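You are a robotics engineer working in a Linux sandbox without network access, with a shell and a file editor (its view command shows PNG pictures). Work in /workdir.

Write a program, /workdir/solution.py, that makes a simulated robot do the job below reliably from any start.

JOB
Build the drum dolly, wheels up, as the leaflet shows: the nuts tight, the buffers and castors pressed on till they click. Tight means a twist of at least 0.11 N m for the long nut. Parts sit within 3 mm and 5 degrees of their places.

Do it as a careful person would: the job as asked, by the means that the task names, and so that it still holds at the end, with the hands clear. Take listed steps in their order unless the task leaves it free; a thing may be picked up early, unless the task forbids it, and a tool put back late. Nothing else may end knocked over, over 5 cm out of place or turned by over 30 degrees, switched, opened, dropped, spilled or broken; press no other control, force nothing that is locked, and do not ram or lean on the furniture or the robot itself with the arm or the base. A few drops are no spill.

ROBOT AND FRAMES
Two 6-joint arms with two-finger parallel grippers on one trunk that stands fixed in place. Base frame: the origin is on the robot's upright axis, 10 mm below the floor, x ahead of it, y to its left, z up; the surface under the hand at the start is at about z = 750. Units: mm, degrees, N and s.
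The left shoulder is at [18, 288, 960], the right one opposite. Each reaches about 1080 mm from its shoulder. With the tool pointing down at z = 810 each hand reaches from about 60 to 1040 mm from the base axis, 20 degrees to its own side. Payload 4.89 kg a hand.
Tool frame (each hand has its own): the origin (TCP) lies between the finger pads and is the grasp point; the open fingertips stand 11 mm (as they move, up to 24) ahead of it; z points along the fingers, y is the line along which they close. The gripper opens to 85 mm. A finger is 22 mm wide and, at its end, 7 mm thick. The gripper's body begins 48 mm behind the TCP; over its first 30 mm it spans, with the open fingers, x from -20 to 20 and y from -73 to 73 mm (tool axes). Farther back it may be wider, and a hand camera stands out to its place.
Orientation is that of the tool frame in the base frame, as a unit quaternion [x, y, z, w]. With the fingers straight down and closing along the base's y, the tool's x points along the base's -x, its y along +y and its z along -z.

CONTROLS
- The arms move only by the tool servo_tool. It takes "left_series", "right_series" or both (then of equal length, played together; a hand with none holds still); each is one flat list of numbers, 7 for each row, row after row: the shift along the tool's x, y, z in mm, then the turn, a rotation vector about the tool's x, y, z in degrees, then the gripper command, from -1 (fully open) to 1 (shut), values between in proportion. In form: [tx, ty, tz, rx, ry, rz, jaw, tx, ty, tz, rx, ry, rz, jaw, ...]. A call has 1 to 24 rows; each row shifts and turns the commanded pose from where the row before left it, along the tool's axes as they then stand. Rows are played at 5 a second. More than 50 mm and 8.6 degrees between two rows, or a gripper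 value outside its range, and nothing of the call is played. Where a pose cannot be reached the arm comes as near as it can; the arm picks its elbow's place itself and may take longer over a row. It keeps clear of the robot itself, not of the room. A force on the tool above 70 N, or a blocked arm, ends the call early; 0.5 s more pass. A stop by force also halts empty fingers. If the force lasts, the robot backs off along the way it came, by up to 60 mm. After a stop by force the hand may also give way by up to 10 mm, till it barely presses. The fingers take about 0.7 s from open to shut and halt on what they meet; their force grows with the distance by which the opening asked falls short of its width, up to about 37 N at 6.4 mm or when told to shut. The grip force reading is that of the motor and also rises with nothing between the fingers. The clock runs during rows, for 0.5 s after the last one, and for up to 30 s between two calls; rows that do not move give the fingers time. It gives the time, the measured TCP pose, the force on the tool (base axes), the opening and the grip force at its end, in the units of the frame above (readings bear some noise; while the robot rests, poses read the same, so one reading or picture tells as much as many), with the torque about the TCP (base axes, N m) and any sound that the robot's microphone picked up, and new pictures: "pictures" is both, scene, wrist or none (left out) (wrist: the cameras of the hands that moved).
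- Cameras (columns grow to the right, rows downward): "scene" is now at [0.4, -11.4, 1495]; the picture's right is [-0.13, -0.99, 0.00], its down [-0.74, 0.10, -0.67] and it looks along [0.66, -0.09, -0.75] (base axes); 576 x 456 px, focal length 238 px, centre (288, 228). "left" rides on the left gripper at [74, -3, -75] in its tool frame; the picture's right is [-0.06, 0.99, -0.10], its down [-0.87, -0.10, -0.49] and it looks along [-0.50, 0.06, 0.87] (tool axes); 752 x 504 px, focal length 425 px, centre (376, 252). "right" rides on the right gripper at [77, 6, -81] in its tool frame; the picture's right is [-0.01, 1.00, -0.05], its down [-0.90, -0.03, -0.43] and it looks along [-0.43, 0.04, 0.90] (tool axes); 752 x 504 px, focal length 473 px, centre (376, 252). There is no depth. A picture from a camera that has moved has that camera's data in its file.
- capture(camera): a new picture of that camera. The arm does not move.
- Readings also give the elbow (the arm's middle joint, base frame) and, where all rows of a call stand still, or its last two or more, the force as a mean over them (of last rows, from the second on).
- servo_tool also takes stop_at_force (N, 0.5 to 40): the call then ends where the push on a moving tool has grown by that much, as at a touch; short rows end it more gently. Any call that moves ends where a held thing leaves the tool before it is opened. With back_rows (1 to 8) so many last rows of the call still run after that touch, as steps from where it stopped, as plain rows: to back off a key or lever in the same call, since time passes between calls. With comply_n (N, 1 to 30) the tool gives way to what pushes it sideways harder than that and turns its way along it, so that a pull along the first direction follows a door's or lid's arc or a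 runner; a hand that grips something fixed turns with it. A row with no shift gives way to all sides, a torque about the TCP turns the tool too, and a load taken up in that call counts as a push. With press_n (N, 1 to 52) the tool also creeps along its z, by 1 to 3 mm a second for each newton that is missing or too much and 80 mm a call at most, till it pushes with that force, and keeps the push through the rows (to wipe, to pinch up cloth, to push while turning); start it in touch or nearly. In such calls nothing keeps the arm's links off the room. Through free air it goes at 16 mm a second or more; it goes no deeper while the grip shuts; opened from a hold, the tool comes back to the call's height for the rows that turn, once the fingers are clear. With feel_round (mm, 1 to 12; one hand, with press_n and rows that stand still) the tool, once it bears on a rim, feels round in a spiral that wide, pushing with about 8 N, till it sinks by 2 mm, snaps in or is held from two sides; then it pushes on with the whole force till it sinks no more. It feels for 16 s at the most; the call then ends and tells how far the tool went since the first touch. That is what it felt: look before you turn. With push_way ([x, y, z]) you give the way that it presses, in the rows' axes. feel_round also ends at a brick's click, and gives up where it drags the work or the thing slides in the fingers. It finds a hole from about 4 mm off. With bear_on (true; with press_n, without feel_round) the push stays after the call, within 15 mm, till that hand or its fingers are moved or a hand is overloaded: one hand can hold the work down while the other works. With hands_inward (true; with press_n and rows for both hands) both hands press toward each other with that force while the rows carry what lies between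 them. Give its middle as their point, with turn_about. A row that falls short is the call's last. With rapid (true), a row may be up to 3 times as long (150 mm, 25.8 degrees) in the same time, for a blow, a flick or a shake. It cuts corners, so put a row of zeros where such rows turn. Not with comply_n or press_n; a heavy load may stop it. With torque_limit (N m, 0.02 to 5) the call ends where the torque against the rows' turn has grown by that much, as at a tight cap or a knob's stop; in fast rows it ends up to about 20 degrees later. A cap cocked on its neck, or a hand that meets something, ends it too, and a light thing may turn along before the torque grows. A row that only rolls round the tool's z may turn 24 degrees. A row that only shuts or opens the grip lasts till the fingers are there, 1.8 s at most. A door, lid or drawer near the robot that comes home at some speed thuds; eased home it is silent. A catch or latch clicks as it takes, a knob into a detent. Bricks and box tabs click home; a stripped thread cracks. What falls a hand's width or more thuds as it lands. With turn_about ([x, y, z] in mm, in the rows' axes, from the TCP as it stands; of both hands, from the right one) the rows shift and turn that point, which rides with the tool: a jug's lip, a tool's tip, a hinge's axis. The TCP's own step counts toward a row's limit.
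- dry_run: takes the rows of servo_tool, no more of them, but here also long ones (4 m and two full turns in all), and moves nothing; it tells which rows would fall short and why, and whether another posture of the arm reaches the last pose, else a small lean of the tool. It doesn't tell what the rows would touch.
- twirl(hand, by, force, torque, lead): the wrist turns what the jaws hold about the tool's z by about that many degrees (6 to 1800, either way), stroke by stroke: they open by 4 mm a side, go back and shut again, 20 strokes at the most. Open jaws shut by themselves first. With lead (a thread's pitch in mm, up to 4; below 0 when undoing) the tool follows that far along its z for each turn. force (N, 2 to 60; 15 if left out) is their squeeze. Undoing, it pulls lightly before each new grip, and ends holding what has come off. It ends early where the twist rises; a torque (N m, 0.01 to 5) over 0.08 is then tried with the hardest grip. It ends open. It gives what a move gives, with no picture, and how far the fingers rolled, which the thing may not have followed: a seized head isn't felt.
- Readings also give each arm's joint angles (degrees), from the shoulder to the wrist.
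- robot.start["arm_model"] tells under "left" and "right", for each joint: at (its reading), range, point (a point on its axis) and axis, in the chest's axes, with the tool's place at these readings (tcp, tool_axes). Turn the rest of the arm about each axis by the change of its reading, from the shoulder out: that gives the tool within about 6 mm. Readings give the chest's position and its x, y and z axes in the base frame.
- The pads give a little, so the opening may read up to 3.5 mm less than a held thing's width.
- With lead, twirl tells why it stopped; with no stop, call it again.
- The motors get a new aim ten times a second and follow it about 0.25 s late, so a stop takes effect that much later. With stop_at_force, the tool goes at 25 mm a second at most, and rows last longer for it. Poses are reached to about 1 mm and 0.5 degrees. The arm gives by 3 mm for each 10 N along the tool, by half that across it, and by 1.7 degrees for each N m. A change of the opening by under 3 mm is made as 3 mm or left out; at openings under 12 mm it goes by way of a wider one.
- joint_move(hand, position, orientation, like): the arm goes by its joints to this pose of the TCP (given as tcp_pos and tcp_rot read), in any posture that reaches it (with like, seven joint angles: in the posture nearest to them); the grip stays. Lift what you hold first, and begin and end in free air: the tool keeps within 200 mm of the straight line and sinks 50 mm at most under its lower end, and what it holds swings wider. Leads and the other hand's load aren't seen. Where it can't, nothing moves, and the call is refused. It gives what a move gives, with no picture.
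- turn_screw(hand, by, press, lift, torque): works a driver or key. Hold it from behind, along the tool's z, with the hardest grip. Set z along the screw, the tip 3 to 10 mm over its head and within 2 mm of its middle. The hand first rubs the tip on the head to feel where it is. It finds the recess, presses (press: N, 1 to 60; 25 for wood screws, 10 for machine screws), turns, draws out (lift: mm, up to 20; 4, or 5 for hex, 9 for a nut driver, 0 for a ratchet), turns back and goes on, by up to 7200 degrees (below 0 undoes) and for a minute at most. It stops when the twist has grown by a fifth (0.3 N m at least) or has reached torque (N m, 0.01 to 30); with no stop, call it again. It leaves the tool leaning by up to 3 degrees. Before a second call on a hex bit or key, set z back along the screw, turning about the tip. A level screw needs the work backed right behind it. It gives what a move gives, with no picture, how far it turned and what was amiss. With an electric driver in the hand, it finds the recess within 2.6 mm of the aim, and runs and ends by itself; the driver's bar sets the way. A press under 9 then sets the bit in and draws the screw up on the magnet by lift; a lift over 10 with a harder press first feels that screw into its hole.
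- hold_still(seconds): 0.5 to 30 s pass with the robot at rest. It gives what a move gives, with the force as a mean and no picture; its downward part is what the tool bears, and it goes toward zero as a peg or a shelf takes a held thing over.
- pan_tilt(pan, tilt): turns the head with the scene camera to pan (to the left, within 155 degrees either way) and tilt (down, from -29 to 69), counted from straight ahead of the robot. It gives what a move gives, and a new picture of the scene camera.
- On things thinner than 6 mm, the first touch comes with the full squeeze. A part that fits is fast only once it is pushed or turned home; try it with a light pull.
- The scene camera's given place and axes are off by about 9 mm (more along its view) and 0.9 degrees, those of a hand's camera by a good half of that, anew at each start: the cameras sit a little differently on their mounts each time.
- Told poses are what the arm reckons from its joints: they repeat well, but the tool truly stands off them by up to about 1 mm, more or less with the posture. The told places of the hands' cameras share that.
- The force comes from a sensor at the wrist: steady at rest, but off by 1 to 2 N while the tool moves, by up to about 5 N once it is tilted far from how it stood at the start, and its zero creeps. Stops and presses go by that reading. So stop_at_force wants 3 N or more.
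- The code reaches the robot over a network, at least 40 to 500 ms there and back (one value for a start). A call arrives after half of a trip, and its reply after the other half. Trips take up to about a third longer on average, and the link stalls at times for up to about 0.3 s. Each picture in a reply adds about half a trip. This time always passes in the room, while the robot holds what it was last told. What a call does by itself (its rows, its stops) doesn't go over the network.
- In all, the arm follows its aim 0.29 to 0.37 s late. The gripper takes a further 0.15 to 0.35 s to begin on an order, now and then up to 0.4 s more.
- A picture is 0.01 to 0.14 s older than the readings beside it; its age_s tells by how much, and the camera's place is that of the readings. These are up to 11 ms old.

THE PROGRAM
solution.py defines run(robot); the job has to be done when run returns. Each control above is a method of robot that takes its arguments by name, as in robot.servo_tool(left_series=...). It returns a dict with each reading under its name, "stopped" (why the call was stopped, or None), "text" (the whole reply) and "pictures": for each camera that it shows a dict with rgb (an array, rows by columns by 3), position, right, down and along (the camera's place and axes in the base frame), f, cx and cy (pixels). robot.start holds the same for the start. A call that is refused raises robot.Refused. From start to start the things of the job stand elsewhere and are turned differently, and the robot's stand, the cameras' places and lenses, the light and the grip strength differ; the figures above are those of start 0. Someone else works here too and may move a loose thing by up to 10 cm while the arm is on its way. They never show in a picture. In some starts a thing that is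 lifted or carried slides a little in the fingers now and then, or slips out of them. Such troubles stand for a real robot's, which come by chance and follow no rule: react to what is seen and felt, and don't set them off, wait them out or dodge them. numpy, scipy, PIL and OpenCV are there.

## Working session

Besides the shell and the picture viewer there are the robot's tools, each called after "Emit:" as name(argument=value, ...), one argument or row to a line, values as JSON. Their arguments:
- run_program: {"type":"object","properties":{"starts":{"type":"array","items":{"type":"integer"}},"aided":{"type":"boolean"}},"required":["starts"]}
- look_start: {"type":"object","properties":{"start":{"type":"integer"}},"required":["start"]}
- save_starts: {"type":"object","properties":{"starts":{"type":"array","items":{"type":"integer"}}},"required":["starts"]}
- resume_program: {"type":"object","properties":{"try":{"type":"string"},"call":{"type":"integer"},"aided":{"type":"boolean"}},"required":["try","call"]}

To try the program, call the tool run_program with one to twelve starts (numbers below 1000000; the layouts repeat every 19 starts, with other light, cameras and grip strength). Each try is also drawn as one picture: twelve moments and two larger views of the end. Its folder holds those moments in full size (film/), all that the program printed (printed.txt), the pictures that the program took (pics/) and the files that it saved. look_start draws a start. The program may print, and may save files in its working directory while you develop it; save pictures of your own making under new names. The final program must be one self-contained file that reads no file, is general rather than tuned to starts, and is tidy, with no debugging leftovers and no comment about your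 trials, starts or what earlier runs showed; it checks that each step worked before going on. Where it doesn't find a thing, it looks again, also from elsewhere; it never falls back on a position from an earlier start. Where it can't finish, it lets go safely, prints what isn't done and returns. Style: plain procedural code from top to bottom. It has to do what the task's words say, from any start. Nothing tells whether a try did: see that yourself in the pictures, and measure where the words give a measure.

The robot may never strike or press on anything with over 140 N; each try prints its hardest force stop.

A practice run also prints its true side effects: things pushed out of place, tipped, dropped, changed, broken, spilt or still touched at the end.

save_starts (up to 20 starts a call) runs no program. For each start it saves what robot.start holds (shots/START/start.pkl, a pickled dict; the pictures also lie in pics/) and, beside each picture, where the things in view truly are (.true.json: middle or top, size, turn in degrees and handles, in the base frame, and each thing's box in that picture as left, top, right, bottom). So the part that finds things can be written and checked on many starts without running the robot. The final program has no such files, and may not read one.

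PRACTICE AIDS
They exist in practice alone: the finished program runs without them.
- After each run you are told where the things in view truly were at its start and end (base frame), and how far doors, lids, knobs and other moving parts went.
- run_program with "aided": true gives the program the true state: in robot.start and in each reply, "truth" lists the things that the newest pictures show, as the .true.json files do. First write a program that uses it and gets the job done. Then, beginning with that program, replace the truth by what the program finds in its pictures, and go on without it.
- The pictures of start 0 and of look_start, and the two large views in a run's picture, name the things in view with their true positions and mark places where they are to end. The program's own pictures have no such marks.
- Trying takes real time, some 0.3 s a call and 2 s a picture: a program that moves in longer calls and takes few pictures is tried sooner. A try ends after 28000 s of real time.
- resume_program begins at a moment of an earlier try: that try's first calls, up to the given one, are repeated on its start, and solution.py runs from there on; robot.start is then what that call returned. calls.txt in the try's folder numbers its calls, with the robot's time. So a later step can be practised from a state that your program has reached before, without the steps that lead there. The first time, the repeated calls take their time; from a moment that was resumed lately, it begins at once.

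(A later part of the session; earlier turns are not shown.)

```bash
cd /workdir; cat src/g_survey.py src/k_grasp.py; cat mk.sh dev/lg.sh
```

```text
# ---------------------------------------------------------------- pictures and the cameras' mounts

# Tool poses of the left hand (x, y, z, yaw, pitch, roll) from which it sees its half of the bench,
# all well above it. The right hand mirrors them.
SURVEY = [(600, 170, 1080, 0, -25, 0), (600, 400, 1070, 20, -15, 10), (690, 420, 1060, 10, 12, 0),
          (700, 200, 1070, -15, 10, -10), (680, 260, 1040, -70, -10, 0), (680, 330, 1000, 70, -20, 0),
          (560, 320, 950, 0, 0, -20), (560, 170, 950, -60, 10, 0), (570, 300, 950, 0, -25, 0)]


def make_view(hand, picture):
    axes = Rotation.from_matrix(np.array([picture["right"], picture["down"], picture["along"]]).T).as_matrix()
    told, rgb = frame(picture["position"], axes), np.asarray(picture["rgb"], np.uint8)
    width = opening(hand)
    fingers = [Record(shape=FINGER, scale=1.0, pose=tool(hand) @ frame(axes=turn(Z, half_turn))
                      @ frame((0, width / 2, fingertip(width)))) for half_turn in (0, 180)]
    return Record(hand=hand, rgb=rgb, tensor=edge_tensor(rgb), told=told, pose=told @ world.mounts[hand],
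                  f=picture["f"], centre=np.array([picture["cx"], picture["cy"]]) - 0.5, screens=fingers)


def snap(hand):
    return make_view(hand, call("capture", camera=hand)["pictures"][hand])


def survey_pose(hand, x, y, z, yaw, pitch, roll):
    return frame((x, SIDE[hand] * y, z), pointing(SIDE[hand] * yaw, pitch, SIDE[hand] * roll))


def survey_views(afresh):
    """Pictures from all stations; with `afresh`, from somewhat beside them."""
    views = []
    for station in SURVEY:
        station = station + afresh * world.dice.uniform([-20, 0, 0, -6, -4, -4], [20, 30, 20, 6, 4, 4])
        goals = {hand: survey_pose(hand, *station) for hand in HANDS}
        count = max(len(line(tool(hand), goal)) for hand, goal in goals.items())
        if play({hand: line(tool(hand), goal, count=count) + [goal] * 3 for hand, goal in goals.items()})["stopped"]:
            raise Trouble("a hand was stopped while looking round")
        views += [snap(hand) for hand in HANDS]
    return views


def feature_pairs(views):
    """Rows of (view, other view, ray in the one, ray in the other) for spots that two views show."""
    sift, spots, rows = cv2.SIFT_create(2500, contrastThreshold=0.008, enable_precise_upscale=True), [], []
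    for view in views:
        keys, descriptors = sift.detectAndCompute(cv2.cvtColor(view.rgb, cv2.COLOR_RGB2GRAY), None)
        small = np.array([key.size < 12 for key in keys])
        spots.append(((np.array([key.pt for key in keys])[small] - view.centre) / view.f, descriptors[small]))
    for i, j in product(range(len(views)), repeat=2):
        if i < j and length(views[i].told[:3, 3] - views[j].told[:3, 3]) > 20:
            rows += [[i, j, *spots[i][0][best.queryIdx], 1, *spots[j][0][best.trainIdx], 1]
                     for best, second in cv2.BFMatcher().knnMatch(spots[i][1], spots[j][1], k=2)
                     if best.distance < 0.8 * second.distance]
    return np.array(rows)


def calibrate(hand, views):
    """Finds how the camera truly sits on the hand: rays to the same spot must meet. Returns the spots."""
    pairs = feature_pairs(views)

    def meet(offset):
        poses = np.array([view.told for view in views]) @ frame(offset[:3], turn(offset[3:], 1))
        first, second = poses[pairs[:, 0].astype(int)], poses[pairs[:, 1].astype(int)]
        a = np.einsum("nij,nj->ni", first[:, :3, :3], pairs[:, 2:5])
        b = np.einsum("nij,nj->ni", second[:, :3, :3], pairs[:, 5:8])
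        base, normal = second[:, :3, 3] - first[:, :3, 3], np.cross(a, b)
        depths = np.array([np.sum(np.cross(base, ray) * normal, 1) for ray in (b, a)]) / np.sum(normal ** 2, 1)
        miss = np.sum(base * unit(normal), 1) / np.hypot(*depths) * views[0].f
        return miss, depths.min(0), first[:, :3, 3] + a * depths[0][:, None]

    offset = np.zeros(6)
    miss, depth, spots = meet(offset)
    pairs = pairs[(abs(miss) < 15) & (depth > 100) & (abs(spots[:, 2] - 875) < 175)]
    for noise in (3, 1, 0.4):
        offset = least_squares(lambda x: meet(x)[0], offset, loss="cauchy", f_scale=noise).x
    world.mounts[hand] = frame(offset[:3], turn(offset[3:], 1))
    for view in views:
        view.pose = view.told @ world.mounts[hand]
    miss, _, spots = meet(offset)
    return spots[abs(miss) < 0.7]


def look(target, distance=180, side=Z, unlike=(), hands=None):
    """A picture of the target from as near that side as a hand can get, and from elsewhere than earlier views."""
    used = [view.pose[:3, 3] - target for view in unlike]
    blinds = [thing for thing in obstacles() if gap_to(target, [thing]) > 6]
    options = []
    for rank, hand in enumerate(hands or by_nearness(target)):
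        camera, now = world.cameras[hand], tool(hand)
        for yaw, pitch, roll in product(range(-150, 151, 30), (-35, -20, 0, 15, 35), (-25, 0, 25)):
            axes = pointing(yaw, pitch, roll)
            sight = -axes @ camera[:3, :3] @ unit(np.array([0, -0.08, 1]))
            cost = (angle(sight, side) + 0.25 * length(turn_between(now, axes)) + 40 * rank
                    + 2 * sum(max(0, 35 - angle(sight, other)) for other in used))
            options += [(cost + extra / 4, hand, frame(target + sight * (distance + extra) - axes @ camera[:3, 3], axes))
                        for extra in (0, 50, 110)]
    for _, hand, pose in sorted(options, key=lambda option: option[0]):
        if (hand_height(pose, 85) > 55 and hand_gap(pose, 85, obstacles()) > 20
                and not hidden(target[None], (pose @ world.cameras[hand])[:3, 3], blinds)[0] and reaches(hand, pose)):
            if not world.loads[hand]:
                world.jaws[hand] = 85
            if find_route(hand, pose):
                travel(hand, pose)
                return snap(hand)
    raise Trouble("a spot cannot be seen from anywhere")


# ---------------------------------------------------------------- choosing a grasp

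def spokes(step, half_turn=180):
    return [turn(Z, degrees) @ X for degrees in range(0, half_turn, step)]


# Where the jaws can pinch each kind: (point, direction of closing, width, best depth from the fingertips, cost).
PINCHES = {
    "leg": [([x, 0, 9], Y, 26, 6, abs(x - 11) / 8) for x in (11, -4, 26, -20, 42, -34, 54)]
           + [([x, 0, 8], Z, 16, 7, 5 + abs(x - 11) / 8) for x in (11, -10)],
    "washer": [([0, 0, 1.5], way, 26, 4.5, 0) for way in spokes(15)],
    "nut": [([0, 0, 2], way, 17 if k % 2 else 19.5, 8, 0 if k % 2 else 1) for k, way in enumerate(spokes(30))]
           + [([0, 0, 0], Z, 28, 6, 4)],
    "buffer": [([0, 0, 12], way, 43.2, 9, 0) for way in spokes(15)],
    "castor": [(WHEEL, turn(Y, degrees) @ X, 40, 10, abs(degrees) / 8) for degrees in range(-45, 76, 15)]
              + [(WHEEL, Y, 23.1, 10, 0), ([6, 0, 21], Y, 23.1, 8, 2), ([2, 0, 14], Y, 25, 8, 4)]
              + [([0, 0, 4.5], way, 28, 8, 8) for way in spokes(30)]
              + [([5.3, 0, 25.5], turn(Y, 36.7) @ Z, 61, 10, 9), ([16, 0, 27], Z, 54, 10, 9),
                 ([7.9, 0, 17], turn(Y, 12) @ Z, 75, 10, 11)]
              + [([0, 0, -13], way, 10, 6, 16) for way in spokes(30)],
}

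# The farthest that the fingers may lean from straight down.
MAX_LEAN = 62


def clear_of(pose, by):
    """The pose drawn back, as nearly upward as the jaws allow."""
    return shifted(pose, by * unit(Z - pose[2, 1] * pose[:3, 1]))


def finger_room(pose, width, part, things):
    """(cost of the closeness to other things, opening) for the best opening round the part; None if none is clear."""
    height = hand_height(pose, width)
    if height < 0:
        return None
    options, way_in = [], [clear_of(pose, by) for by in (10, 25)]
    for margin, cost in ((7, 0), (4.5, 1), (2.5, 5)):
        wide = width + 2 * margin
        gap = hand_gap(pose, wide, things) if wide < 85.5 and hand_height(pose, wide) > 0 else 0
        if gap > 0.2 and all(hand_gap(p, wide, [part]) > max(1.8, margin - 2.4) for p in [pose, *way_in]):
            gap = min(gap, hand_gap(pose, width, things), *(hand_gap(p, wide, things) for p in way_in))
            if gap > 0.2:
                options.append((cost + 0.4 * max(0, 6 - gap) ** 2 + 3 * max(0, 1.5 - height), wide))
            if gap > 5:
                break
    return min(options, default=None)


def grasp_ideas(part, upward, skews):
    """Ways to hold the part so that one of its directions `upward` can then be turned up, the handiest first.

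    A skewed grasp closes not quite square on the part, which will do for laying it down elsewhere.
    """
    ideas, downs = [], -upward @ part.pose[:3, :3].T
    for point, way, width, depth, cost in PINCHES[part.kind]:
        closing = part.pose[:3, :3] @ way
        if abs(closing[2]) > 0.9:
            continue
        down = unit(closing[2] * closing - Z)
        for lean, skew in product((0, 15, -15, 23, -23, 30, -30, 38, -38, 45, -45, 52, -52, 60, -60), skews):
            axes = np.c_[np.cross(closing, down), closing, down] @ turn(Y, lean) @ turn(X, skew)
            leans = np.array([angle(axes[:, 2], -Z), angle(axes[:, 2], downs[np.argmax(downs @ axes[:, 2])])])
            if leans.max() < MAX_LEAN:
                ideas += [Record(point=np.array(point), axes=axes * [flip, flip, 1], width=width * part.scale, depth=depth,
                                 cost=cost + np.sum((leans / 22) ** 2) + abs(skew) / 2) for flip in (1, -1)]
    return sorted(ideas, key=lambda idea: idea.cost)


def work_out(idea, part):
    """(cost, tool pose, opening) with the pads as well placed on the part as there is room for; None if no room."""
    best, things = None, obstacles(part)
    pads = sorted((abs(depth - idea.depth) * 0.6 + aside ** 2 / 20, depth, aside)
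                  for depth in {idea.depth, 7, 5.5, 4, 2.8, 1.5} for aside in (0, 4, -4, 8, -8)
                  if 0.3 * idea.depth < depth <= idea.depth)
    for cost, depth, aside in pads:
        if best and best[0] <= cost:
            break
        pose = frame(from_shape(part, idea.point) + idea.axes @ [aside, 0, depth - fingertip(idea.width)], idea.axes)
        room = finger_room(pose, idea.width, part, things)
        if room and (not best or cost + room[0] < best[0]):
            best = (cost + room[0], pose, room[1])
    return best


def wrist_cost(hand, axes):
    """Grows as the camera's side of the hand is turned away from the front."""
    return (heading(np.cross(axes[:3, 1], Z)) / 90) ** 2


def plan_transfer(part, goals, skews=(0,)):
    """The best hand and grasp to take the part to one of the goals (pose, cost, rise); None if there is none."""
    best, things = Record(cost=np.inf), obstacles(part)
    hands = by_nearness(middle(part))
    for idea in grasp_ideas(part, np.unique([goal.pose[2, :3].round(3) for goal in goals], axis=0), skews):
        if idea.cost > best.cost - 1:
            break
        nominal = frame(from_shape(part, idea.point) - 16 * idea.axes[:, 2], idea.axes)
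        able = [hand for hand in hands if reaches(hand, nominal)]
        grasp = able and work_out(idea, part)
        for hand in able if grasp else ():
            cost, pose, wide = grasp
            cost += idea.cost + wrist_cost(hand, pose) + 4 * hands.index(hand) + 3 * part.failures * world.dice.random()
            if cost >= best.cost or not (reaches(hand, pose) and reaches(hand, clear_of(pose, 45))):
                continue
            ends = [(goal.pose @ inverse(part.pose) @ pose, goal) for goal in goals]
            ends = sorted(((cost + goal.cost[hand] + wrist_cost(hand, end), end, goal) for end, goal in ends
                           if angle(end[:3, 2], -Z) < MAX_LEAN), key=lambda option: option[0])
            for total, end, goal in ends:
                if total >= best.cost - 0.5:
                    break
                room = reaches(hand, end) and finger_room(end, idea.width, new_part(part.kind, goal.pose), things)
                if room and total + room[0] / 4 < best.cost and reaches(hand, shifted(end, goal.rise * Z)):
                    best = Record(cost=total + room[0] / 4, hand=hand, grip=inverse(pose) @ part.pose, goal=goal,
                                  point=idea.point, width=idea.width, openings=(wide, room[1]))
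    return best if best.cost < np.inf else None


# How far above home a part stands before it is fastened, and how far above that it first meets its stud, pin or socket.
PROUD = {"leg": 0, "washer": 0, "nut": 7.3, "buffer": 1.2, "castor": 1.3}
ENTRY = {"leg": STUD_TOP - PAN_TOP, "washer": STUD_TOP - PAN_TOP - LEG_TOP, "nut": 5.5,
         "buffer": RIM_PIN_TOP - PAN_TOP - 1.2, "castor": STEM - 1.3}


def seat_goals(part):
    """The free seats, with each way that the part may be turned there; those far from a hand are served first."""
    kind, goals = part.kind, []
    for seat, yaw in product(set(range(4)) - set(seated(kind)), [0] if kind == "leg" else range(-180, 180, 30)):
        pose = seat_pose(kind, seat) @ frame((PROUD[kind] + 8 * (kind == "washer")) * Z, turn(Z, yaw))
        swivel = 4 + abs(yaw) / 30 if kind == "castor" and yaw else 0
        goals.append(Record(pose=pose, seat=seat, yaw=yaw, rise=ENTRY[kind] * world.scale + 22,
                            cost={hand: swivel + max(0, 950 - length(pose[:3, 3] - world.arms[hand].points[0])) / 200
                                  for hand in HANDS}))
    return goals


def free_spots(part, hands):
    """Clear spots on the bench, the best first, that these hands reach easily."""
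    taken = np.uint8(inside_bench(MAP) < 15)
    for thing in obstacles(part):
        corners = (from_shape(thing, thing.shape.corners)[:, :2] - MAP[0, 0])[:, ::-1] / 2
        cv2.fillConvexPoly(taken, cv2.convexHull(corners.astype(np.int32)), 1)
        if thing.kind in ("leaflet", "wall"):
            cv2.polylines(taken, [cv2.convexHull(corners.astype(np.int32))], True, 1, 60)
    room = 2 * cv2.distanceTransform(1 - taken, cv2.DIST_L2, 5) - part.shape.radius * part.scale
    stretch = np.max([np.linalg.norm(MAP - world.arms[hand].points[0, :2], axis=2) for hand in hands], 0)
    chart = np.minimum(room, 35) - 0.25 * np.maximum(stretch - 770, 0) - 0.02 * np.linalg.norm(MAP - middle(part)[:2], axis=2)
    chart[room < 4], spots = -np.inf, []
    while len(spots) < 3 and chart.max() > -np.inf:
        spots.append(np.r_[peak(chart), world.table])
        chart[np.linalg.norm(MAP - spots[-1][:2], axis=2) < 70] = -np.inf
    return spots


def bench_goals(part, hands):
    """Places on the bench from which the part will be easier to mount: upright, else with its top toward the robot.

    Where the fingers stand out below it, it is let go just above the bench.
    """
    goals = []
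    for (order, spot), (rank, (roll, pitch, _)) in product(enumerate(free_spots(part, hands)), enumerate(RESTING[part.kind])):
        spins = range(0, 360 if roll == 90 else 1, {"nut": 30, "buffer": 30}.get(part.kind, 360))
        for yaw, spin, lift in product(range(0, 360, 30), spins, (1, 6)):
            axes = turn(Z, yaw) @ turn(Y, pitch) @ turn(X, roll)
            cost = 2 * order + 10 * rank + lift - 1 + 4 * (1 + axes[0, 2]) + 2 * (part.kind == "leg") * abs(axes[1, 0])
            goals.append(Record(pose=resting(part.kind, axes @ turn(Z, spin), spot + lift * Z).pose, seat=None, rise=35,
                                cost=dict.fromkeys(HANDS, cost)))
    return goals


def plan_move(part):
    """A plan that takes the part to a seat or, where none does, lays it down handier; None if there is neither."""
    seats = seat_goals(part)
    nearest = min((goal.pose[:3, 3] for goal in seats), key=lambda seat: length(seat - middle(part)))
    hands = [min(HANDS, key=lambda hand: length(spot - world.arms[hand].points[0])) for spot in (middle(part), nearest)]
    plan = plan_transfer(part, seats)
    if not plan or plan.cost > 24 + 10 * part.moves:
        detour = plan_transfer(part, bench_goals(part, hands), (0, 7, -7, 14, -14))
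        if not plan or detour and detour.cost + 14 < plan.cost:
            plan, part.moves = detour, part.moves + 1
    return plan if part.moves <= 5 else None


def plan_nudge(part):
    """(hand, tool pose, shift) with which the shut fingers push the part toward open bench; None if they cannot."""
    points, things = from_shape(part, part.shape.edges[:, :3]), obstacles(part)
    fixed = [thing for thing in things if thing.kind not in ORDER or thing.seat is not None]
    centre, options = np.r_[middle(part)[:2], points[:, 2].min() + np.ptp(points[:, 2]) / 3], []
    for way in spokes(15, 360):
        gaps = [gap_to(points + by * way + 2 * Z, fixed) for by in (0, 10, 20, 30)]
        edges = [inside_bench((centre + by * way)[:2]) for by in (0, 30)]
        if min(gaps) > min(gaps[0], 0) - 1 and edges[1] > min(60, edges[0]):
            across = np.cross(Z, way)
            breadth = np.ptp(points @ across)
            options += [(8 * world.dice.random() - min(gaps[-1], 25) + abs(yaw) / 45 + abs(pitch) / 10 + 25 * abs(aside),
                         centre + aside * breadth * across, way, pointing(yaw, pitch)) for aside, yaw, pitch in
                        product((0, 0.2, -0.2, 0.45, -0.45), wrap(heading(way) + np.arange(0, 360, 90)), (0, 25, -25))]
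    for _, tip, way, axes in sorted(options, key=lambda option: option[0]):
        pose = frame(tip - fingertip(0) * axes[:, 2] + 11 * abs(axes[2, 0]) * Z - (part.shape.radius + 25) * way, axes)
        for _ in range(12):
            gap = min(hand_gap(shifted(pose, by * Z), 0, [part]) for by in (0, 15))
            pose = shifted(pose, (gap - 3) * way)
        poses = [shifted(pose, by) for by in (40 * Z, 15 * Z, 0, 16 * way, 32 * way)]
        if gap < 3.5 and all(hand_gap(p, 0, things) > 1.5 for p in poses):
            for hand in by_nearness(tip):
                if all(reaches(hand, p) for p in poses):
                    return hand, pose, 32 * way
    return None


#!/bin/bash
# mk.sh [max troubles] [extra file]  -> solution.py with trace
cd /workdir; (cat src/*.py dev/trace.py; echo "MAXT=${1:-0}"; [ -n "$2" ] && cat $2) > solution.py; python -m pyflakes solution.py 2>/dev/null | head; python -c "import solution"
#!/bin/bash
# lg.sh rundir from to
awk -v a=$2 -v b=$3 '{ if (match($0,/^#[0-9]+/)) n=substr($0,2,RLENGTH-1)+0; else if (match($0,/^ +\[[0-9]+/)) {s=$1; n=substr(s,2)+0}; if (n>=a && n<=b) print substr($0,1,260) }' /workdir/runs/$1/printed.txt | grep -v '^ *$'
```

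```bash
cd /workdir; dev/lg.sh 021_start28 735 1175 | grep -v "capture\|^ *\[" | cut -c1-220 | head -120; ls runs/021_start28 | head -80
```

```text
#736 t1923    refit True 0.67 0.68 2 castor [ 765.7 -374.4  744.8] yaw 70.2 tilt 94.1 TRUE ?
#736 t1923    refit True 0.81 0.81 2 block [ 744.5 -232.8  744.7] yaw 89.7 tilt 0.0 
#736 t1923 inspect castor [ 765.7 -374.4  744.8] yaw 70.2 tilt 94.1 TRUE ?
#736 t1923 plan right seat 0 yaw 0 cost 18.1 lean 38 width 42.9 [56.9 56.9] point in tool [-4.  -0.  15.6]
#740 t1930    refit True 0.79 0.79 2 pan [632.   60.6 763.2] yaw 18.1 tilt 0.0 TRUE d=[ 1.  -0.4  0.2] dz=[-0.   0.3] yaw -72.0 tilt 0
#740 t1930    refit True 0.76 0.76 2 leg [672.  138.7 773.9] yaw 62.8 tilt 0.0 TRUE d=[-0.  -0.3 -0.1] dz=[ 0.  -0.2] yaw 63.0 tilt 0
#742 t1935    refit True 0.74 0.74 1 castor [ 765.7 -374.3  744.8] yaw 70.3 tilt 94.1 TRUE ?
#745 t1941 grip [ 789.8 -381.1  757.7] F[ 1.2 -0.8  2. ] w42.8 wanted [ 789.6 -379.7  758.3] 42.9
#746 t1942 LOW ROUTE FAILED
#748 t1948 load w42.8 moved [0.2 0.4 0.1] turn [-0.3  0.   0.4] scores 0.70 0.70 by  castor [692.5 183.5 849.1] yaw 63.4 tilt 0.3 TRUE ?
#748 t1948    refit True 0.67 0.67 1 pan [631.8  60.6 763.2] yaw 18.1 tilt 0.0 TRUE d=[ 0.8 -0.4  0.2] dz=[-0.   0.3] yaw -72.0 tilt 0
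#748 t1948    refit True 0.72 0.72 1 leg [671.9 138.8 773.9] yaw 62.8 tilt 0.0 TRUE d=[-0.1 -0.2 -0.1] dz=[ 0.  -0.2] yaw 63.0 tilt 0
#749 t1950 settle [683.7 193.9 852.8] F[-1.1 -0.4 -2.7] w42.8 off [0.1 0.4 0. ] [-0.1  0.3  0.1]
#750 t1955 push 7 3.8s {} [683.7 194.  829.7] F[-1.7 -1.5  6.4] w42.8
#751 t1957 push 7 1.2s {} [683.7 194.  829.7] F[-1.8 -1.6  6.4] w42.8
#752 t1957 load w42.8 moved [-0.3  0.  -0.2] turn [-0.2  0.   0.3] scores 0.65 0.67 by  castor [695.5 184.8 805.9] yaw 62.7 tilt 0.1 TRUE ?
#759 t1972    refit True 0.60 0.60 2 pan [631.8  61.  763.2] yaw 17.8 tilt 0.0 TRUE d=[ 0.8 -0.   0.2] dz=[-0.   0.3] yaw -72.0 tilt 0
#759 t1972    refit True 0.75 0.75 2 leg [671.7 139.2 773.9] yaw 62.8 tilt 0.0 TRUE d=[-0.3  0.2 -0.1] dz=[ 0.  -0.2] yaw 63.0 tilt 0
#759 t1972 seated 0.53 [ 0.3 -1.   0.6] castor [695.5 183.8 805.8] yaw 62.0 tilt 0.0 TRUE ?
#761 t1975    refit True 0.46 0.46 1 castor [695.1 184.7 805.8] yaw 61.8 tilt 0.0 TRUE ?
#763 t1979 push 12 1.0s {} [697.  186.4 868.5] F[-2.   0.2 12.4] w0.0
#764 t1980 push 24 1.0s {} [698.1 187.4 867.3] F[-2.5  2.1 23.3] w0.0
#765 t1982 push 36 1.0s {} [697.1 187.1 867. ] F[-6.7  2.1 35.1] w0.0
#770 t1989    refit True 0.66 0.66 2 pan [631.7  60.9 763.2] yaw 17.8 tilt 0.0 TRUE d=[ 0.7 -0.1  0.2] dz=[-0.   0.3] yaw -72.0 tilt 0
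#770 t1989    refit True 0.72 0.72 2 leg [671.6 139.  773.9] yaw 62.9 tilt 0.0 TRUE d=[-0.4  0.  -0.1] dz=[ 0.  -0.2] yaw 63.0 tilt 0
#770 t1989 seated 0.52 [ 0.5 -0.8 -1.2] castor [695.5 183.8 805.2] yaw 62.7 tilt 0.0 TRUE ?
#770 t1989 === DONE castor 0 real 2653
A castor is on.
#775 t2000    refit True 0.71 0.71 2 castor [ 823.9 -245.1  744.4] yaw -159.2 tilt 93.2 TRUE ?
#775 t2000    refit True 0.86 0.86 2 block [ 744.6 -232.6  744.7] yaw 89.5 tilt 0.0 
#775 t2000    refit True 0.55 0.55 2 castor [ 906.2 -308.1  744.7] yaw 52.8 tilt 94.6 TRUE d=[ 0.2 -0.1 -0.3] dz=[ 2.2 -0.9] yaw 52.0 tilt 94
#775 t2000 inspect castor [ 823.9 -245.1  744.4] yaw -159.2 tilt 93.2 TRUE ?
#775 t2000 plan right seat None yaw None cost 3.5 lean 0 width 42.9 [56.9 56.9] point in tool [ 4.   0.  12.6]
#777 t2006    refit True 0.66 0.66 1 castor [ 824.  -245.   744.4] yaw -158.9 tilt 93.2 TRUE ?
#780 t2011 grip [ 817.4 -232.7  756.3] F[ 0.  -0.3  0.4] w42.8 wanted [ 817.2 -232.5  756. ] 42.9
#782 t2018 !!! TROUBLE the right hand was stopped: stopped in row 21 (right hand): the held thing left the tool; the commanded pose is now the measured one last fit 0.66 ['mount_one', 'advance', 'set_down', 'travel', 'go
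Setback: the right hand was stopped: stopped in row 21 (right hand): the held thing left the tool; the commanded pose is now the measured one
#816 t2061    refit True 0.69 0.69 10 pan [631.8  61.  763.2] yaw 17.5 tilt 0.0 TRUE d=[ 0.8 -0.   0.2] dz=[-0.   0.3] yaw -72.0 tilt 0
#841 t2121 stock {'leg': 0, 'washer': 0, 'nut': 0, 'buffer': 0, 'castor': 0} [('block', np.float64(0.92)), ('strip', np.float64(0.74))]
     castor [ 906. -308.  745.] 0.62 | castor [ 588. -112.  745.] 0.61
#846 t2145    refit True 0.71 0.71 2 castor [ 588.4 -112.2  745. ] yaw 112.5 tilt 93.9 TRUE d=[ 0.4 -0.2 -0. ] dz=[ 2.7 -0.9] yaw 113.0 tilt 94
#846 t2145    refit True 0.59 0.59 2 pan [632.   60.8 763.2] yaw 17.4 tilt 0.0 TRUE d=[ 1.  -0.2  0.2] dz=[-0.   0.3] yaw -72.0 tilt 0
#846 t2145 inspect castor [ 588.4 -112.2  745. ] yaw 112.5 tilt 93.9 TRUE d=[ 0.4 -0.2 -0. ] dz=[ 2.7 -0.9] yaw 113.0 tilt 94
#846 t2145 plan right seat 3 yaw 0 cost 15.1 lean 45 width 42.9 [56.9 56.9] point in tool [ 0.   0.  18.6]
#846 t2145 !!! TROUBLE there is no clear way for the right hand last fit 0.59 ['mount_one', 'advance', 'pick', 'travel', 'go']
Setback: there is no clear way for the right hand
#880 t2189    refit True 0.70 0.70 9 pan [631.8  61.  763.2] yaw 17.9 tilt 0.0 TRUE d=[0.8 0.  0.2] dz=[-0.   0.3] yaw -72.0 tilt 0
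#907 t2254 stock {'leg': 0, 'washer': 0, 'nut': 0, 'buffer': 0, 'castor': 0} [('block', np.float64(0.9)), ('strip', np.float64(0.75))]
     castor [ 906. -308.  745.] 0.60 | castor [ 588. -112.  745.] 0.61
#912 t2278    refit True 0.67 0.67 2 castor [ 905.9 -307.9  745.4] yaw 52.2 tilt 95.0 TRUE d=[-0.1  0.1  0.4] dz=[ 2.7 -0.3] yaw 52.0 tilt 94
#912 t2278 inspect castor [ 905.9 -307.9  745.4] yaw 52.2 tilt 95.0 TRUE d=[-0.1  0.1  0.4] dz=[ 2.7 -0.3] yaw 52.0 tilt 94
#912 t2278 plan right seat None yaw None cost 3.5 lean 0 width 42.9 [56.9 56.9] point in tool [-0.  -0.  12.6]
#914 t2283    refit True 0.64 0.64 1 castor [ 906.2 -307.6  745.4] yaw 52.4 tilt 95.0 TRUE d=[0.2 0.4 0.4] dz=[ 2.7 -0.3] yaw 52.0 tilt 94
#917 t2289 grip [ 922.  -315.8  755.5] F[ 0.  -1.6  1.2] w42.8 wanted [ 922.1 -316.3  756.4] 42.9
#927 t2312    refit True 0.70 0.70 2 castor [ 548.  -211.1  745.5] yaw -59.0 tilt 95.3 TRUE d=[ 0.  -0.1  0.5] dz=[2.7 0.1] yaw -59.0 tilt 94
#927 t2312 inspect castor [ 548.  -211.1  745.5] yaw -59.0 tilt 95.3 TRUE d=[ 0.  -0.1  0.5] dz=[2.7 0.1] yaw -59.0 tilt 94
#927 t2312 plan right seat 1 yaw 0 cost 14.9 lean 45 width 42.9 [56.9 56.9] point in tool [ 4.  -0.  15.6]
#930 t2320    refit True 0.58 0.58 1 castor [ 547.7 -210.7  745.5] yaw -58.2 tilt 95.3 TRUE d=[-0.3  0.3  0.5] dz=[2.7 0.1] yaw -59.0 tilt 94
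#933 t2326 grip [ 528.2 -226.4  757.9] F[-1.4  0.5 -0.1] w42.8 wanted [ 527.2 -226.9  757.7] 42.9
#935 t2330 !!! TROUBLE the right hand was stopped: stopped in row 8 (right hand): the held thing left the tool; the commanded pose is now the measured one last fit 0.58 ['mount_one', 'advance', 'thread_on', 'travel', 'go
Setback: the right hand was stopped: stopped in row 8 (right hand): the held thing left the tool; the commanded pose is now the measured one
#969 t2374    refit True 0.69 0.69 10 pan [631.9  61.  763.2] yaw 18.3 tilt 0.0 TRUE d=[ 0.9 -0.   0.2] dz=[-0.   0.3] yaw -72.0 tilt 0
#994 t2432 stock {'leg': 0, 'washer': 0, 'nut': 0, 'buffer': 0, 'castor': 0} [('block', np.float64(0.86)), ('strip', np.float64(0.75))]
     castor [ 573. -202.  745.] 0.62 | castor [ 588. -112.  745.] 0.61
#999 t2455    refit True 0.66 0.66 2 castor [ 573.2 -202.   744.4] yaw -44.7 tilt 93.6 TRUE d=[ 0.2  0.  -0.6] dz=[ 2.1 -1.6] yaw -45.0 tilt 94
#999 t2455 inspect castor [ 573.2 -202.   744.4] yaw -44.7 tilt 93.6 TRUE d=[ 0.2  0.  -0.6] dz=[ 2.1 -1.6] yaw -45.0 tilt 94
#999 t2455 plan right seat 1 yaw 0 cost 14.7 lean 45 width 42.9 [56.9 56.9] point in tool [ 4.  -0.  15.6]
#1001 t2459    refit True 0.61 0.61 1 castor [ 573.1 -201.8  744.4] yaw -44.9 tilt 93.6 TRUE d=[ 0.1  0.2 -0.6] dz=[ 2.1 -1.6] yaw -45.0 tilt 94
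#1004 t2465 grip [ 556.9 -222.3  757.7] F[-0.5  0.5  3.6] w42.8 wanted [ 556.7 -222.3  757.1] 42.9
#1008 t2478 load w42.8 moved [-0.2  0.   0.2] turn [-0.1  0.  -0.1] scores 0.54 0.57 by  castor [507.6 122.1 847.6] yaw 153.9 tilt 0.4 TRUE d=[ 0.6  0.1 -0.4] dz=[ 0.1 -2. ] yaw 154.0 tilt 2
#1008 t2478    refit True 0.79 0.79 1 pan [631.8  60.6 763.2] yaw 18.3 tilt 0.0 TRUE d=[ 0.8 -0.4  0.2] dz=[-0.   0.3] yaw -72.0 tilt 0
#1008 t2478    refit True 0.71 0.71 1 leg [553.8  98.9 773.9] yaw 153.7 tilt 0.0 TRUE d=[-0.2 -0.1 -0.1] dz=[ 0.  -0.2] yaw 153.0 tilt 0
#1009 t2480 settle [498.6 109.3 854.2] F[-0.5  0.4  0. ] w42.8 off [-0.1 -0.3  0.3] [-0.2 -0.1  0.2]
#1010 t2485 push 7 3.8s {} [499.  108.9 835.8] F[ 1.6 -0.7  1.6] w42.8
#1011 t2487 push 7 1.5s {} [498.9 109.3 830.9] F[-0.1  0.1  5.1] w42.8
#1012 t2489 push 7 1.2s {} [498.8 109.3 830.8] F[-0.5  0.1  7.7] w42.8
#1013 t2489 load w42.8 moved [-0.3  0.   0.3] turn [-0.  0. -0.] scores 0.60 0.61 by  castor [508.3 121.3 805.2] yaw 153.4 tilt 0.6 TRUE d=[ 0.3 -0.7 -1.8] dz=[-0.2 -2.4] yaw 153.0 tilt 2
#1021 t2506    refit True 0.85 0.85 2 pan [631.5  61.1 763.2] yaw 18.8 tilt 0.0 TRUE d=[0.5 0.1 0.2] dz=[-0.   0.3] yaw -72.0 tilt 0
#1021 t2506    refit True 0.82 0.82 2 leg [554.   99.3 773.9] yaw 153.5 tilt 0.0 TRUE d=[-0.   0.3 -0.1] dz=[ 0.  -0.2] yaw 153.0 tilt 0
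#1021 t2506 seated 0.50 [0.7 0.1 0.8] castor [508.7 122.2 806. ] yaw 154.2 tilt 0.0 TRUE d=[0.7 0.2 0. ] dz=[-0.4  0.5] yaw 153.0 tilt 0
#1023 t2510    refit True 0.38 0.38 1 castor [508.5 122.1 806. ] yaw 154.1 tilt 0.0 TRUE d=[0.5 0.1 0. ] dz=[-0.4  0.5] yaw 153.0 tilt 0
#1025 t2513 push 12 1.0s {} [505.7 123.5 868.9] F[-4.2  2.3 13.6] w0.0
#1026 t2515 push 24 1.0s {} [505.9 123.4 868.7] F[-6.4  3.2 23. ] w0.0
#1027 t2517 push 36 1.0s {} [505.7 123.4 867.4] F[-8.8  4.5 35.3] w0.0
#1032 t2523    refit True 0.84 0.84 2 pan [631.6  61.  763.2] yaw 18.4 tilt 0.0 TRUE d=[0.6 0.  0.2] dz=[-0.   0.3] yaw -72.0 tilt 0
#1032 t2523    refit True 0.83 0.83 2 leg [554.3  99.3 773.9] yaw 153.5 tilt 0.0 TRUE d=[ 0.3  0.3 -0.1] dz=[ 0.  -0.2] yaw 153.0 tilt 0
#1032 t2523 seated 0.49 [-0.7  0.3 -1.4] castor [507.7 122.5 805.2] yaw 153.5 tilt 0.0 TRUE d=[-0.3  0.5  0.2] dz=[0.7 0.7] yaw 153.0 tilt 0
#1032 t2523 === DONE castor 1 real 3132
A castor is on.
#1037 t2534    refit True 0.72 0.72 2 castor [ 588.4 -112.3  744.7] yaw 112.5 tilt 93.9 TRUE ?
#1037 t2534    refit True 0.60 0.59 2 pan [631.9  60.7 763.2] yaw 18.2 tilt 0.0 TRUE d=[ 0.9 -0.3  0.2] dz=[-0.   0.3] yaw -72.0 tilt 0
#1037 t2534 inspect castor [ 588.4 -112.3  744.7] yaw 112.5 tilt 93.9 TRUE ?
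#1037 t2534 plan right seat 3 yaw 0 cost 16.1 lean 45 width 42.9 [56.9 56.9] point in tool [ 0.   0.  18.6]
#1037 t2534 !!! TROUBLE there is no clear way for the right hand last fit 0.59 ['mount_one', 'advance', 'pick', 'travel', 'go']
Setback: there is no clear way for the right hand
#1071 t2579    refit True 0.70 0.70 10 pan [631.8  61.  763.2] yaw 18.2 tilt 0.0 TRUE d=[ 0.8 -0.   0.2] dz=[-0.   0.3] yaw -72.0 tilt 0
#1099 t2648 stock {'leg': 0, 'washer': 0, 'nut': 0, 'buffer': 0, 'castor': 0} [('block', np.float64(0.9)), ('strip', np.float64(0.75))]
     castor [ 588. -112.  745.] 0.63
#1103 t2661    refit True 0.72 0.72 2 castor [ 588.5 -112.2  744.8] yaw 112.6 tilt 93.9 TRUE d=[ 0.5 -0.2 -0.2] dz=[ 2.6 -1.1] yaw 113.0 tilt 94
#1103 t2661    refit True 0.59 0.59 2 pan [632.3  60.6 763.2] yaw 18.2 tilt 0.0 TRUE d=[ 1.3 -0.4  0.2] dz=[-0.   0.3] yaw -72.0 tilt 0
#1103 t2661 inspect castor [ 588.5 -112.2  744.8] yaw 112.6 tilt 93.9 TRUE d=[ 0.5 -0.2 -0.2] dz=[ 2.6 -1.1] yaw 113.0 tilt 94
#1103 t2661 NUDGE ('right', array([539.7, -95.7, 767. ]), array([ 27.7, -16. ,   0. ]))
#1107 t2674 !!! TROUBLE a castor could not be taken from where it lay last fit 0.59 ['mount_one', 'advance']
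Setback: a castor could not be taken from where it lay
#1141 t2717    refit True 0.69 0.69 10 pan [632.2  61.6 763.2] yaw 18.5 tilt 0.0 TRUE d=[0.2 0.6 0.2] dz=[-0.   0.3] yaw -72.0 tilt 0
#1170 t2790 stock {'leg': 0, 'washer': 0, 'nut': 0, 'buffer': 0, 'castor': 0} [('block', np.float64(0.89)), ('strip', np.float64(0.78))]
     castor [ 608. -132.  745.] 0.58
#1175 t2810    refit True 0.71 0.71 2 castor [ 607.9 -131.5  744.4] yaw 108.8 tilt 93.8 TRUE d=[-0.1  0.5 -0.6] dz=[ 2.2 -1.4] yaw 109.0 tilt 94
#1175 t2810 inspect castor [ 607.9 -131.5  744.4] yaw 108.8 tilt 93.8 TRUE d=[-0.1  0.5 -0.6] dz=[ 2.2 -1.4] yaw 109.0 tilt 94
#1175 t2810 plan right seat 3 yaw 0 cost 14.0 lean 45 width 42.9 [56.9 56.9] point in tool [ 4.   0.  15.6]
#1175 t2810 !!! TROUBLE there is no clear way for the right hand last fit 0.71 ['mount_one', 'advance', 'pick', 'travel', 'go']
#1175 t2810 END troubles 8 real 3390
calls.txt
d0058_ins_leg.jpg
d0066_load_leg.jpg
d0072_load_leg.jpg
d0078_seat_leg.jpg
d0082_ins_leg.jpg
d0090_load_leg.jpg
d0094_load_leg.jpg
d0100_seat_leg.jpg
d0104_ins_leg.jpg
d0173_ins_leg.jpg
d0182_load_leg.jpg
d0188_load_leg.jpg
d0194_seat_leg.jpg
d0198_ins_leg.jpg
d0207_load_leg.jpg
d0213_load_leg.jpg
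d0219_seat_leg.jpg
d0223_ins_washer.jpg
d0231_load_washer.jpg
d0236_load_washer.jpg
d0242_seat_washer.jpg
d0246_ins_washer.jpg
d0255_load_washer.jpg
d0260_load_washer.jpg
d0266_seat_washer.jpg
d0270_ins_washer.jpg
d0278_load_washer.jpg
d0283_load_washer.jpg
d0289_seat_washer.jpg
d0293_ins_washer.jpg
d0301_load_washer.jpg
d0304_load_washer.jpg
d0310_seat_washer.jpg
d0314_ins_nut.jpg
d0327_load_nut.jpg
d0332_load_nut.jpg
d0338_seat_nut.jpg
d0350_seat_nut.jpg
d0355_ins_nut.jpg
d0368_load_nut.jpg
d0374_load_nut.jpg
d0380_seat_nut.jpg
d0393_seat_nut.jpg
d0400_ins_nut.jpg
d0410_load_nut.jpg
d0414_load_nut.jpg
d0420_seat_nut.jpg
d0433_seat_nut.jpg
d0438_ins_nut.jpg
d0453_ins_nut.jpg
d0462_load_nut.jpg
d0467_load_nut.jpg
d0473_seat_nut.jpg
d0485_seat_nut.jpg
d0490_ins_buffer.jpg
d0499_load_buffer.jpg
d0505_load_buffer.jpg
d0511_seat_buffer.jpg
d0522_seat_buffer.jpg
d0526_ins_buffer.jpg
d0535_load_buffer.jpg
d0539_load_buffer.jpg
d0546_seat_buffer.jpg
d0557_seat_buffer.jpg
d0562_ins_buffer.jpg
d0632_ins_buffer.jpg
d0641_load_buffer.jpg
d0647_load_buffer.jpg
d0653_seat_buffer.jpg
d0663_seat_buffer.jpg
d0668_ins_buffer.jpg
d0676_load_buffer.jpg
d0681_load_buffer.jpg
d0687_seat_buffer.jpg
d0697_seat_buffer.jpg
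d0701_ins_castor.jpg
d0710_load_castor.jpg
d0716_load_castor.jpg
d0722_seat_castor.jpg
```

```bash
cd /workdir; dev/lg.sh 021_start26 622 636; cat dev/trace.py
```

```text
#626 t1846    refit True 0.74 0.74 2 pan [ 643.7 -108.5  780.1] yaw 10.3 tilt 0.0 TRUE d=[ 1.7 -0.5  0.1] dz=[0.6 0.6] yaw -81.0 tilt 0
#626 t1846    refit True 0.81 0.81 2 leg [692.9 -42.  790.2] yaw 53.6 tilt 0.0 TRUE d=[ 0.9 -1.   0.2] dz=[0.1 0.4] yaw 54.0 tilt 0
#626 t1846 seated 0.54 [-1.   0.1  1.6] castor [720.7  -2.8 821.2] yaw 53.6 tilt 0.0 TRUE ?
#628 t1849    refit True 0.53 0.53 1 castor [721.1  -2.1 821.2] yaw 53.5 tilt 0.0 TRUE ?
#630 t1852 push 12 1.0s {} [723.4   0.9 881.4] F[-0.7  1.  12.6] w0.0
#631 t1854 push 24 1.0s {} [724.2   1.2 881.1] F[-0.1  2.7 24.5] w0.0
      [632 servo_tool t=1855.4] {'stopped': 'stopped in row 3 (right hand): the force on the tool passed its limit at 70 N (the readings are from after the', 'heard': 'snap'}
#632 t1855 push 36 1.0s {} [724.9   1.3 880.7] F[-1.7 -0.9  3.1] w0.0


# ======== TRACE (development only)
import pickle, time, functools, traceback
np.set_printoptions(precision=1, suppress=True, linewidth=200)
class Spy:
    def __init__(s,robot): s.r=robot; s.start=robot.start; s.Refused=robot.Refused; s.n=0; s.truth=robot.start.get('truth',[]); s.t=0
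    def __getattr__(s,name):
        def f(**k):
            s.n+=1; r=getattr(s.r,name)(**k); s.t=r.get('t',s.t)
            if r.get('truth'): s.truth=r['truth']
            extra={a:b for a,b in r.items() if not a.startswith(('left_','right_','chest','head','left joints','right joints')) and a not in('text','pictures','truth','t','stops so far') and not a.startswith('stopped in') and b}
            if 'stopped' in extra: extra['stopped']=extra['stopped'][:110]
            if extra: print('      [%d %s t=%s]'%(s.n,name,r.get('t')),str(extra)[:300])
            return r
        return f
def P(*a): print('#%d t%.0f'%(world.robot.n,world.robot.t),*a)
def tru(part,at=None):
    at=middle(part) if at is None else at
    T=[t for t in world.robot.truth if part.kind in t['name']]
    if not T: return ''
    t=min(T,key=lambda t:length(np.array(t['centre'])-at))
    c=from_shape(part,part.shape.corners); z=np.array([c[:,2].min(),c[:,2].max()])
    return 'TRUE d=%s dz=%s yaw %s tilt %s'%(at-t['centre'],z-t['foot_top_z'],t['yaw'],t['tilt']) if length(at-t['centre'])<25 else 'TRUE ?'
def desc(p): return '%s %s yaw %.1f tilt %.1f'%(p.kind,middle(p),heading(p.pose[:,0]),angle(p.pose[:3,2],Z))
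def hs(h): r=world.reading; return '%s F%s w%s'%(tool(h)[:3,3],np.array(r[h+'_force']),r[h+'_width'])
def after(name,f):
    g=globals()[name]
    @functools.wraps(g)
    def w(*a,**k):
        r=g(*a,**k)
        try: f(r,*a,**k)
        except Exception: traceback.print_exc()
        return r
    globals()[name]=w
def before(name,f):
    g=globals()[name]
    @functools.wraps(g)
    def w(*a,**k):
        f(*a,**k); return g(*a,**k)
    globals()[name]=w
def shot(name,view,things):
    c=project(view,middle(things[0]))[0]; half=130; k=2; x0,y0=int(c[0])-half,int(c[1])-half
    im=cv2.resize(cv2.warpAffine(view.rgb[:,:,::-1].copy(),np.float32([[1,0,-x0],[0,1,-y0]]),(2*half,2*half)),None,fx=k,fy=k,interpolation=cv2.INTER_CUBIC)
    for t in things:
        for u,v in project(view,visible_edges(t,view,obstacles(t))[0])[0]: cv2.circle(im,(int((u-x0+.5)*k),int((v-y0+.5)*k)),1,(0,255,0),-1)
    cv2.imwrite('d%04d_%s.jpg'%(world.robot.n,name),im[::-1,::-1])
LAST=Record(score=0)
def _fit(r,*a,**k): LAST.score=r
after('fit',_fit)
BF=[]; ML=[]
after('best_fit',lambda r,*a,**k:ML.append(r))
after('best_fit',lambda r,*a,**k:BF.append(r) or BF.__delitem__(slice(0,-2)))
after('find_pan',lambda r,*a:P('find_pan %.2f'%r.score))
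after('plan_nudge',lambda r,p:P('NUDGE',r and (r[0],r[1][:3,3],r[2])))
after('low_route',lambda r,*a:setattr(LAST,'low',r if a[-1]>100 else 0))
after('clear_path',lambda r,h,w:w is getattr(LAST,'low',0) and not r and (P('LOW ROUTE FAILED'),setattr(world,'dgoal',w[-1]),dump('route')))
def _view(r,hand): r.n=world.robot.n; LAST.view=r
after('snap',_view)
def dump(tag):
    pickle.dump({k:v for k,v in vars(world).items() if k not in('robot','reading','views')}|{'reading':{k:v for k,v in world.reading.items() if k!='pictures'}},open('w%04d_%s.pkl'%(world.robot.n,tag),'wb'))
after('learn_bench',lambda r,v:P('bench z %.1f scale %.3f pan %.2f leaflet %.2f'%(world.table,world.scale,world.pan.score,world.leaflet.score),desc(world.pan),np.ptp(world.bench.shape.corners,axis=0)))
def _stock(r,*a,**k):
    P('stock',{k:missing(k) for k in ORDER},[(w.kind,round(w.score,2)) for w in world.woodwork]); dump('stock')
    print('    ',' | '.join('%s %s %.2f%s'%(p.kind,middle(p).round(),p.score,'' if p.flat else ' ASKEW') for p in world.parts if not p.done))
after('take_stock',_stock)
after('refit',lambda r,t,v,**k:P('   refit',r,'%.2f %.2f'%(BF[0].score,BF[1].score),len(v),desc(t),tru(t)))
def _ins(r,p,*a,**k): P('inspect',desc(p),tru(p)); shot('ins_'+p.kind,LAST.view,[p]); dump('ins')
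after('inspect',_ins)
after('bore_evidence',lambda r,n,e,v:P('   bore',e,'%.1f'%r))
after('plan_move',lambda r,p:P('plan NONE') if not r else P('plan',r.hand,'seat',r.goal.seat,'yaw',getattr(r.goal,'yaw',None),'cost %.1f lean %.0f width %.1f'%(r.cost,angle((p.pose@inverse(r.grip))[:3,2],-Z),r.width),np.array(r.openings),'point in tool',apply(r.grip,r.point*p.scale)))
after('grip',lambda r,h,p,w:P('grip',hs(h),'wanted',p[:3,3],'%.1f'%w))
def _ml0(h,v):
    del ML[:]; LAST.grip=world.loads[h].grip; world.dv=Record(**{**vars(v),'tensor':None}); world.dt=world.robot.truth; dump('load'); del world.dv,world.dt
before('measure_load',_ml0)
def _ml(r,h,v,*a):
    l=world.loads[h]; P('load w%.1f moved'%opening(h),apply(l.grip,l.part.shape.middle)-apply(LAST.grip,l.part.shape.middle),'turn',LAST.grip[:3,:3]@turn_between(LAST.grip,l.grip),'scores',' '.join('%.2f'%b.score for b in ML),'by ',desc(l.part),tru(l.part)); shot('load_'+l.part.kind,v,[l.part,world.pan])
after('measure_load',_ml)
after('settle',lambda r,h,p:P('settle',hs(h),'off',tool(h)[:3,3]-p[:3,3],turn_between(p,tool(h))))
after('push_down',lambda r,h,f,s,**k:P('push',f,'%.1fs'%s,k,hs(h)))
def _cs(r,p,*a): P('seated %.2f'%BF[-1].score,BF[-1].pose[:3,3]-seat_pose(p.kind,p.seat)[:3,3],desc(p),tru(p)); shot('seat_'+p.kind,LAST.view,[p,world.pan])
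after('check_seat',_cs)
def _done(r,p): P('=== DONE',p.kind,p.seat,'real %.0f'%(time.time()-T0)); dump('done')
after('fasten',_done)
class Stop(BaseException): pass
_init=Trouble.__init__
def _tr(s,msg):
    Exception.__init__(s,msg); P('!!! TROUBLE',msg,'last fit %.2f'%LAST.score,[f.name for f in traceback.extract_stack()[-12:-1] if f.name not in('w','run','<module>','_run_code','_run_module_as_main')]); dump('trouble'); LAST.troubles=getattr(LAST,'troubles',0)+1
    if LAST.troubles>MAXT: raise Stop
Trouble.__init__=_tr
_run=run
def run(robot):
    global T0; T0=time.time(); LAST.troubles=0
    try: _run(Spy(robot))
    except Stop: pass
    print(' '*3000)
    P('END troubles',LAST.troubles,'real %.0f'%(time.time()-T0))
```

```bash
cd /workdir; export OMP_NUM_THREADS=1 OPENBLAS_NUM_THREADS=1; cat dev/st.py; cat dev/rt.py; ls runs/021_start28/*.pkl | grep "trouble\|route"; sed -n 630,634p runs/021_start26/calls.txt | cut -c1-900
```

```text
from u import *
import sys,time
exec(src())
def state(f):
    vars(world).update(pickle.load(open(f,'rb')))
    for t in obstacles()+[world.bench]:
        if t.kind in SHAPES: t.shape=SHAPES[t.kind]
        else: t.shape.bulk=t.shape.solids
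if __name__=='__main__':
  for f in sys.argv[1:]:
    state(f); r=world.reading
    print(f, r['text'][:500].replace('\n',' | ')[:330])
    for h in HANDS: print('  ',h,r[h+'_tcp_pos'],tool(h)[:3,2],r[h+'_joint angles'],r[h+'_force'],r[h+'_width'])
from st import *
def why(hand,waypoints):
    path=[tool(hand)]
    for pose in waypoints:
        if not np.allclose(pose,path[-1]): path+=line(path[-1],pose)
    angles,ends=joint_angles(hand),[(p[:2,3],room_for(hand,p)) for p in (path[0],path[-1])]
    for k,(before,pose) in enumerate(zip(path,path[1:])):
        a=joints_for(hand,pose,angles)
        if a is None: return 'IK %d/%d at %s after %s'%(k,len(path),pose[:3,3],angles.round())
        angles=a
        if arm_gap(hand,angles,obstacles())<-8: return 'arm %d/%d %.0f'%(k,len(path),arm_gap(hand,angles,obstacles()))
        for probe in (between(before,pose,.5),pose):
            need=min(15,*(g-2+.1*length(probe[:2,3]-at) for at,g in ends))
            if room_for(hand,probe)<need:
                t=min(obstacles(world.loads[hand].part),key=lambda t:min(hand_gap(probe,opening(hand),[t]),gap_to(load_points(hand,probe),[t])))
                return 'room %d/%d %.1f<%.1f %s'%(k,len(path),room_for(hand,probe),need,t.kind)
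    return 'ok'
def sim(f,kind=None):
    state(f); kind=kind or [k for k in ORDER if undone(k)][0]
    part=next_part(kind); plan=plan_move(part)
    hand=plan.hand; pose=shifted(part.pose@inverse(plan.grip),15*Z)
    world.reading[hand+'_tcp_pos']=pose[:3,3]; world.reading[hand+'_tcp_rot']=Rotation.from_matrix(pose[:3,:3]).as_quat(); world.reading[hand+'_joint angles']=joints_for(hand,pose); world.reading[hand+'_width']=plan.width; world.jaws[hand]=0
    world.loads[hand]=Record(part=part,grip=plan.grip)
    goal=shifted(plan.goal.pose,plan.goal.rise*Z)@inverse(plan.grip); final=joints_for(hand,goal)
    print(f[8:],kind,hand,pose[:3,3],goal[:3,3],joint_angles(hand).round(),final.round(),'\n    ',[why(hand,low_route(hand,goal,final,b)) for b in (0,30,70,120)],bool(find_route(hand,goal)))
if __name__=='__main__':
  import re
  for d in sorted(glob.glob('../runs/%s_*'%sys.argv[1])):
    for n in re.findall(r'#(\d+) t\d+ LOW ROUTE',open(d+'/printed.txt').read()):
        sim([f for f in sorted(glob.glob(d+'/w*_ins.pkl')) if int(f[-12:-8])<int(n)][-1])
  print(world.arms['left'].limits.T)
runs/021_start28/w0106_trouble.pkl
runs/021_start28/w0569_trouble.pkl
runs/021_start28/w0746_route.pkl
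runs/021_start28/w0782_trouble.pkl
runs/021_start28/w0846_trouble.pkl
runs/021_start28/w0935_trouble.pkl
runs/021_start28/w1037_trouble.pkl
runs/021_start28/w1107_trouble.pkl
runs/021_start28/w1175_trouble.pkl
630 1852.5 s servo_tool
631 1854.3 s servo_tool
632 1855.4 s servo_tool
633 1856.8 s servo_tool
634 1858.9 s servo_tool
```

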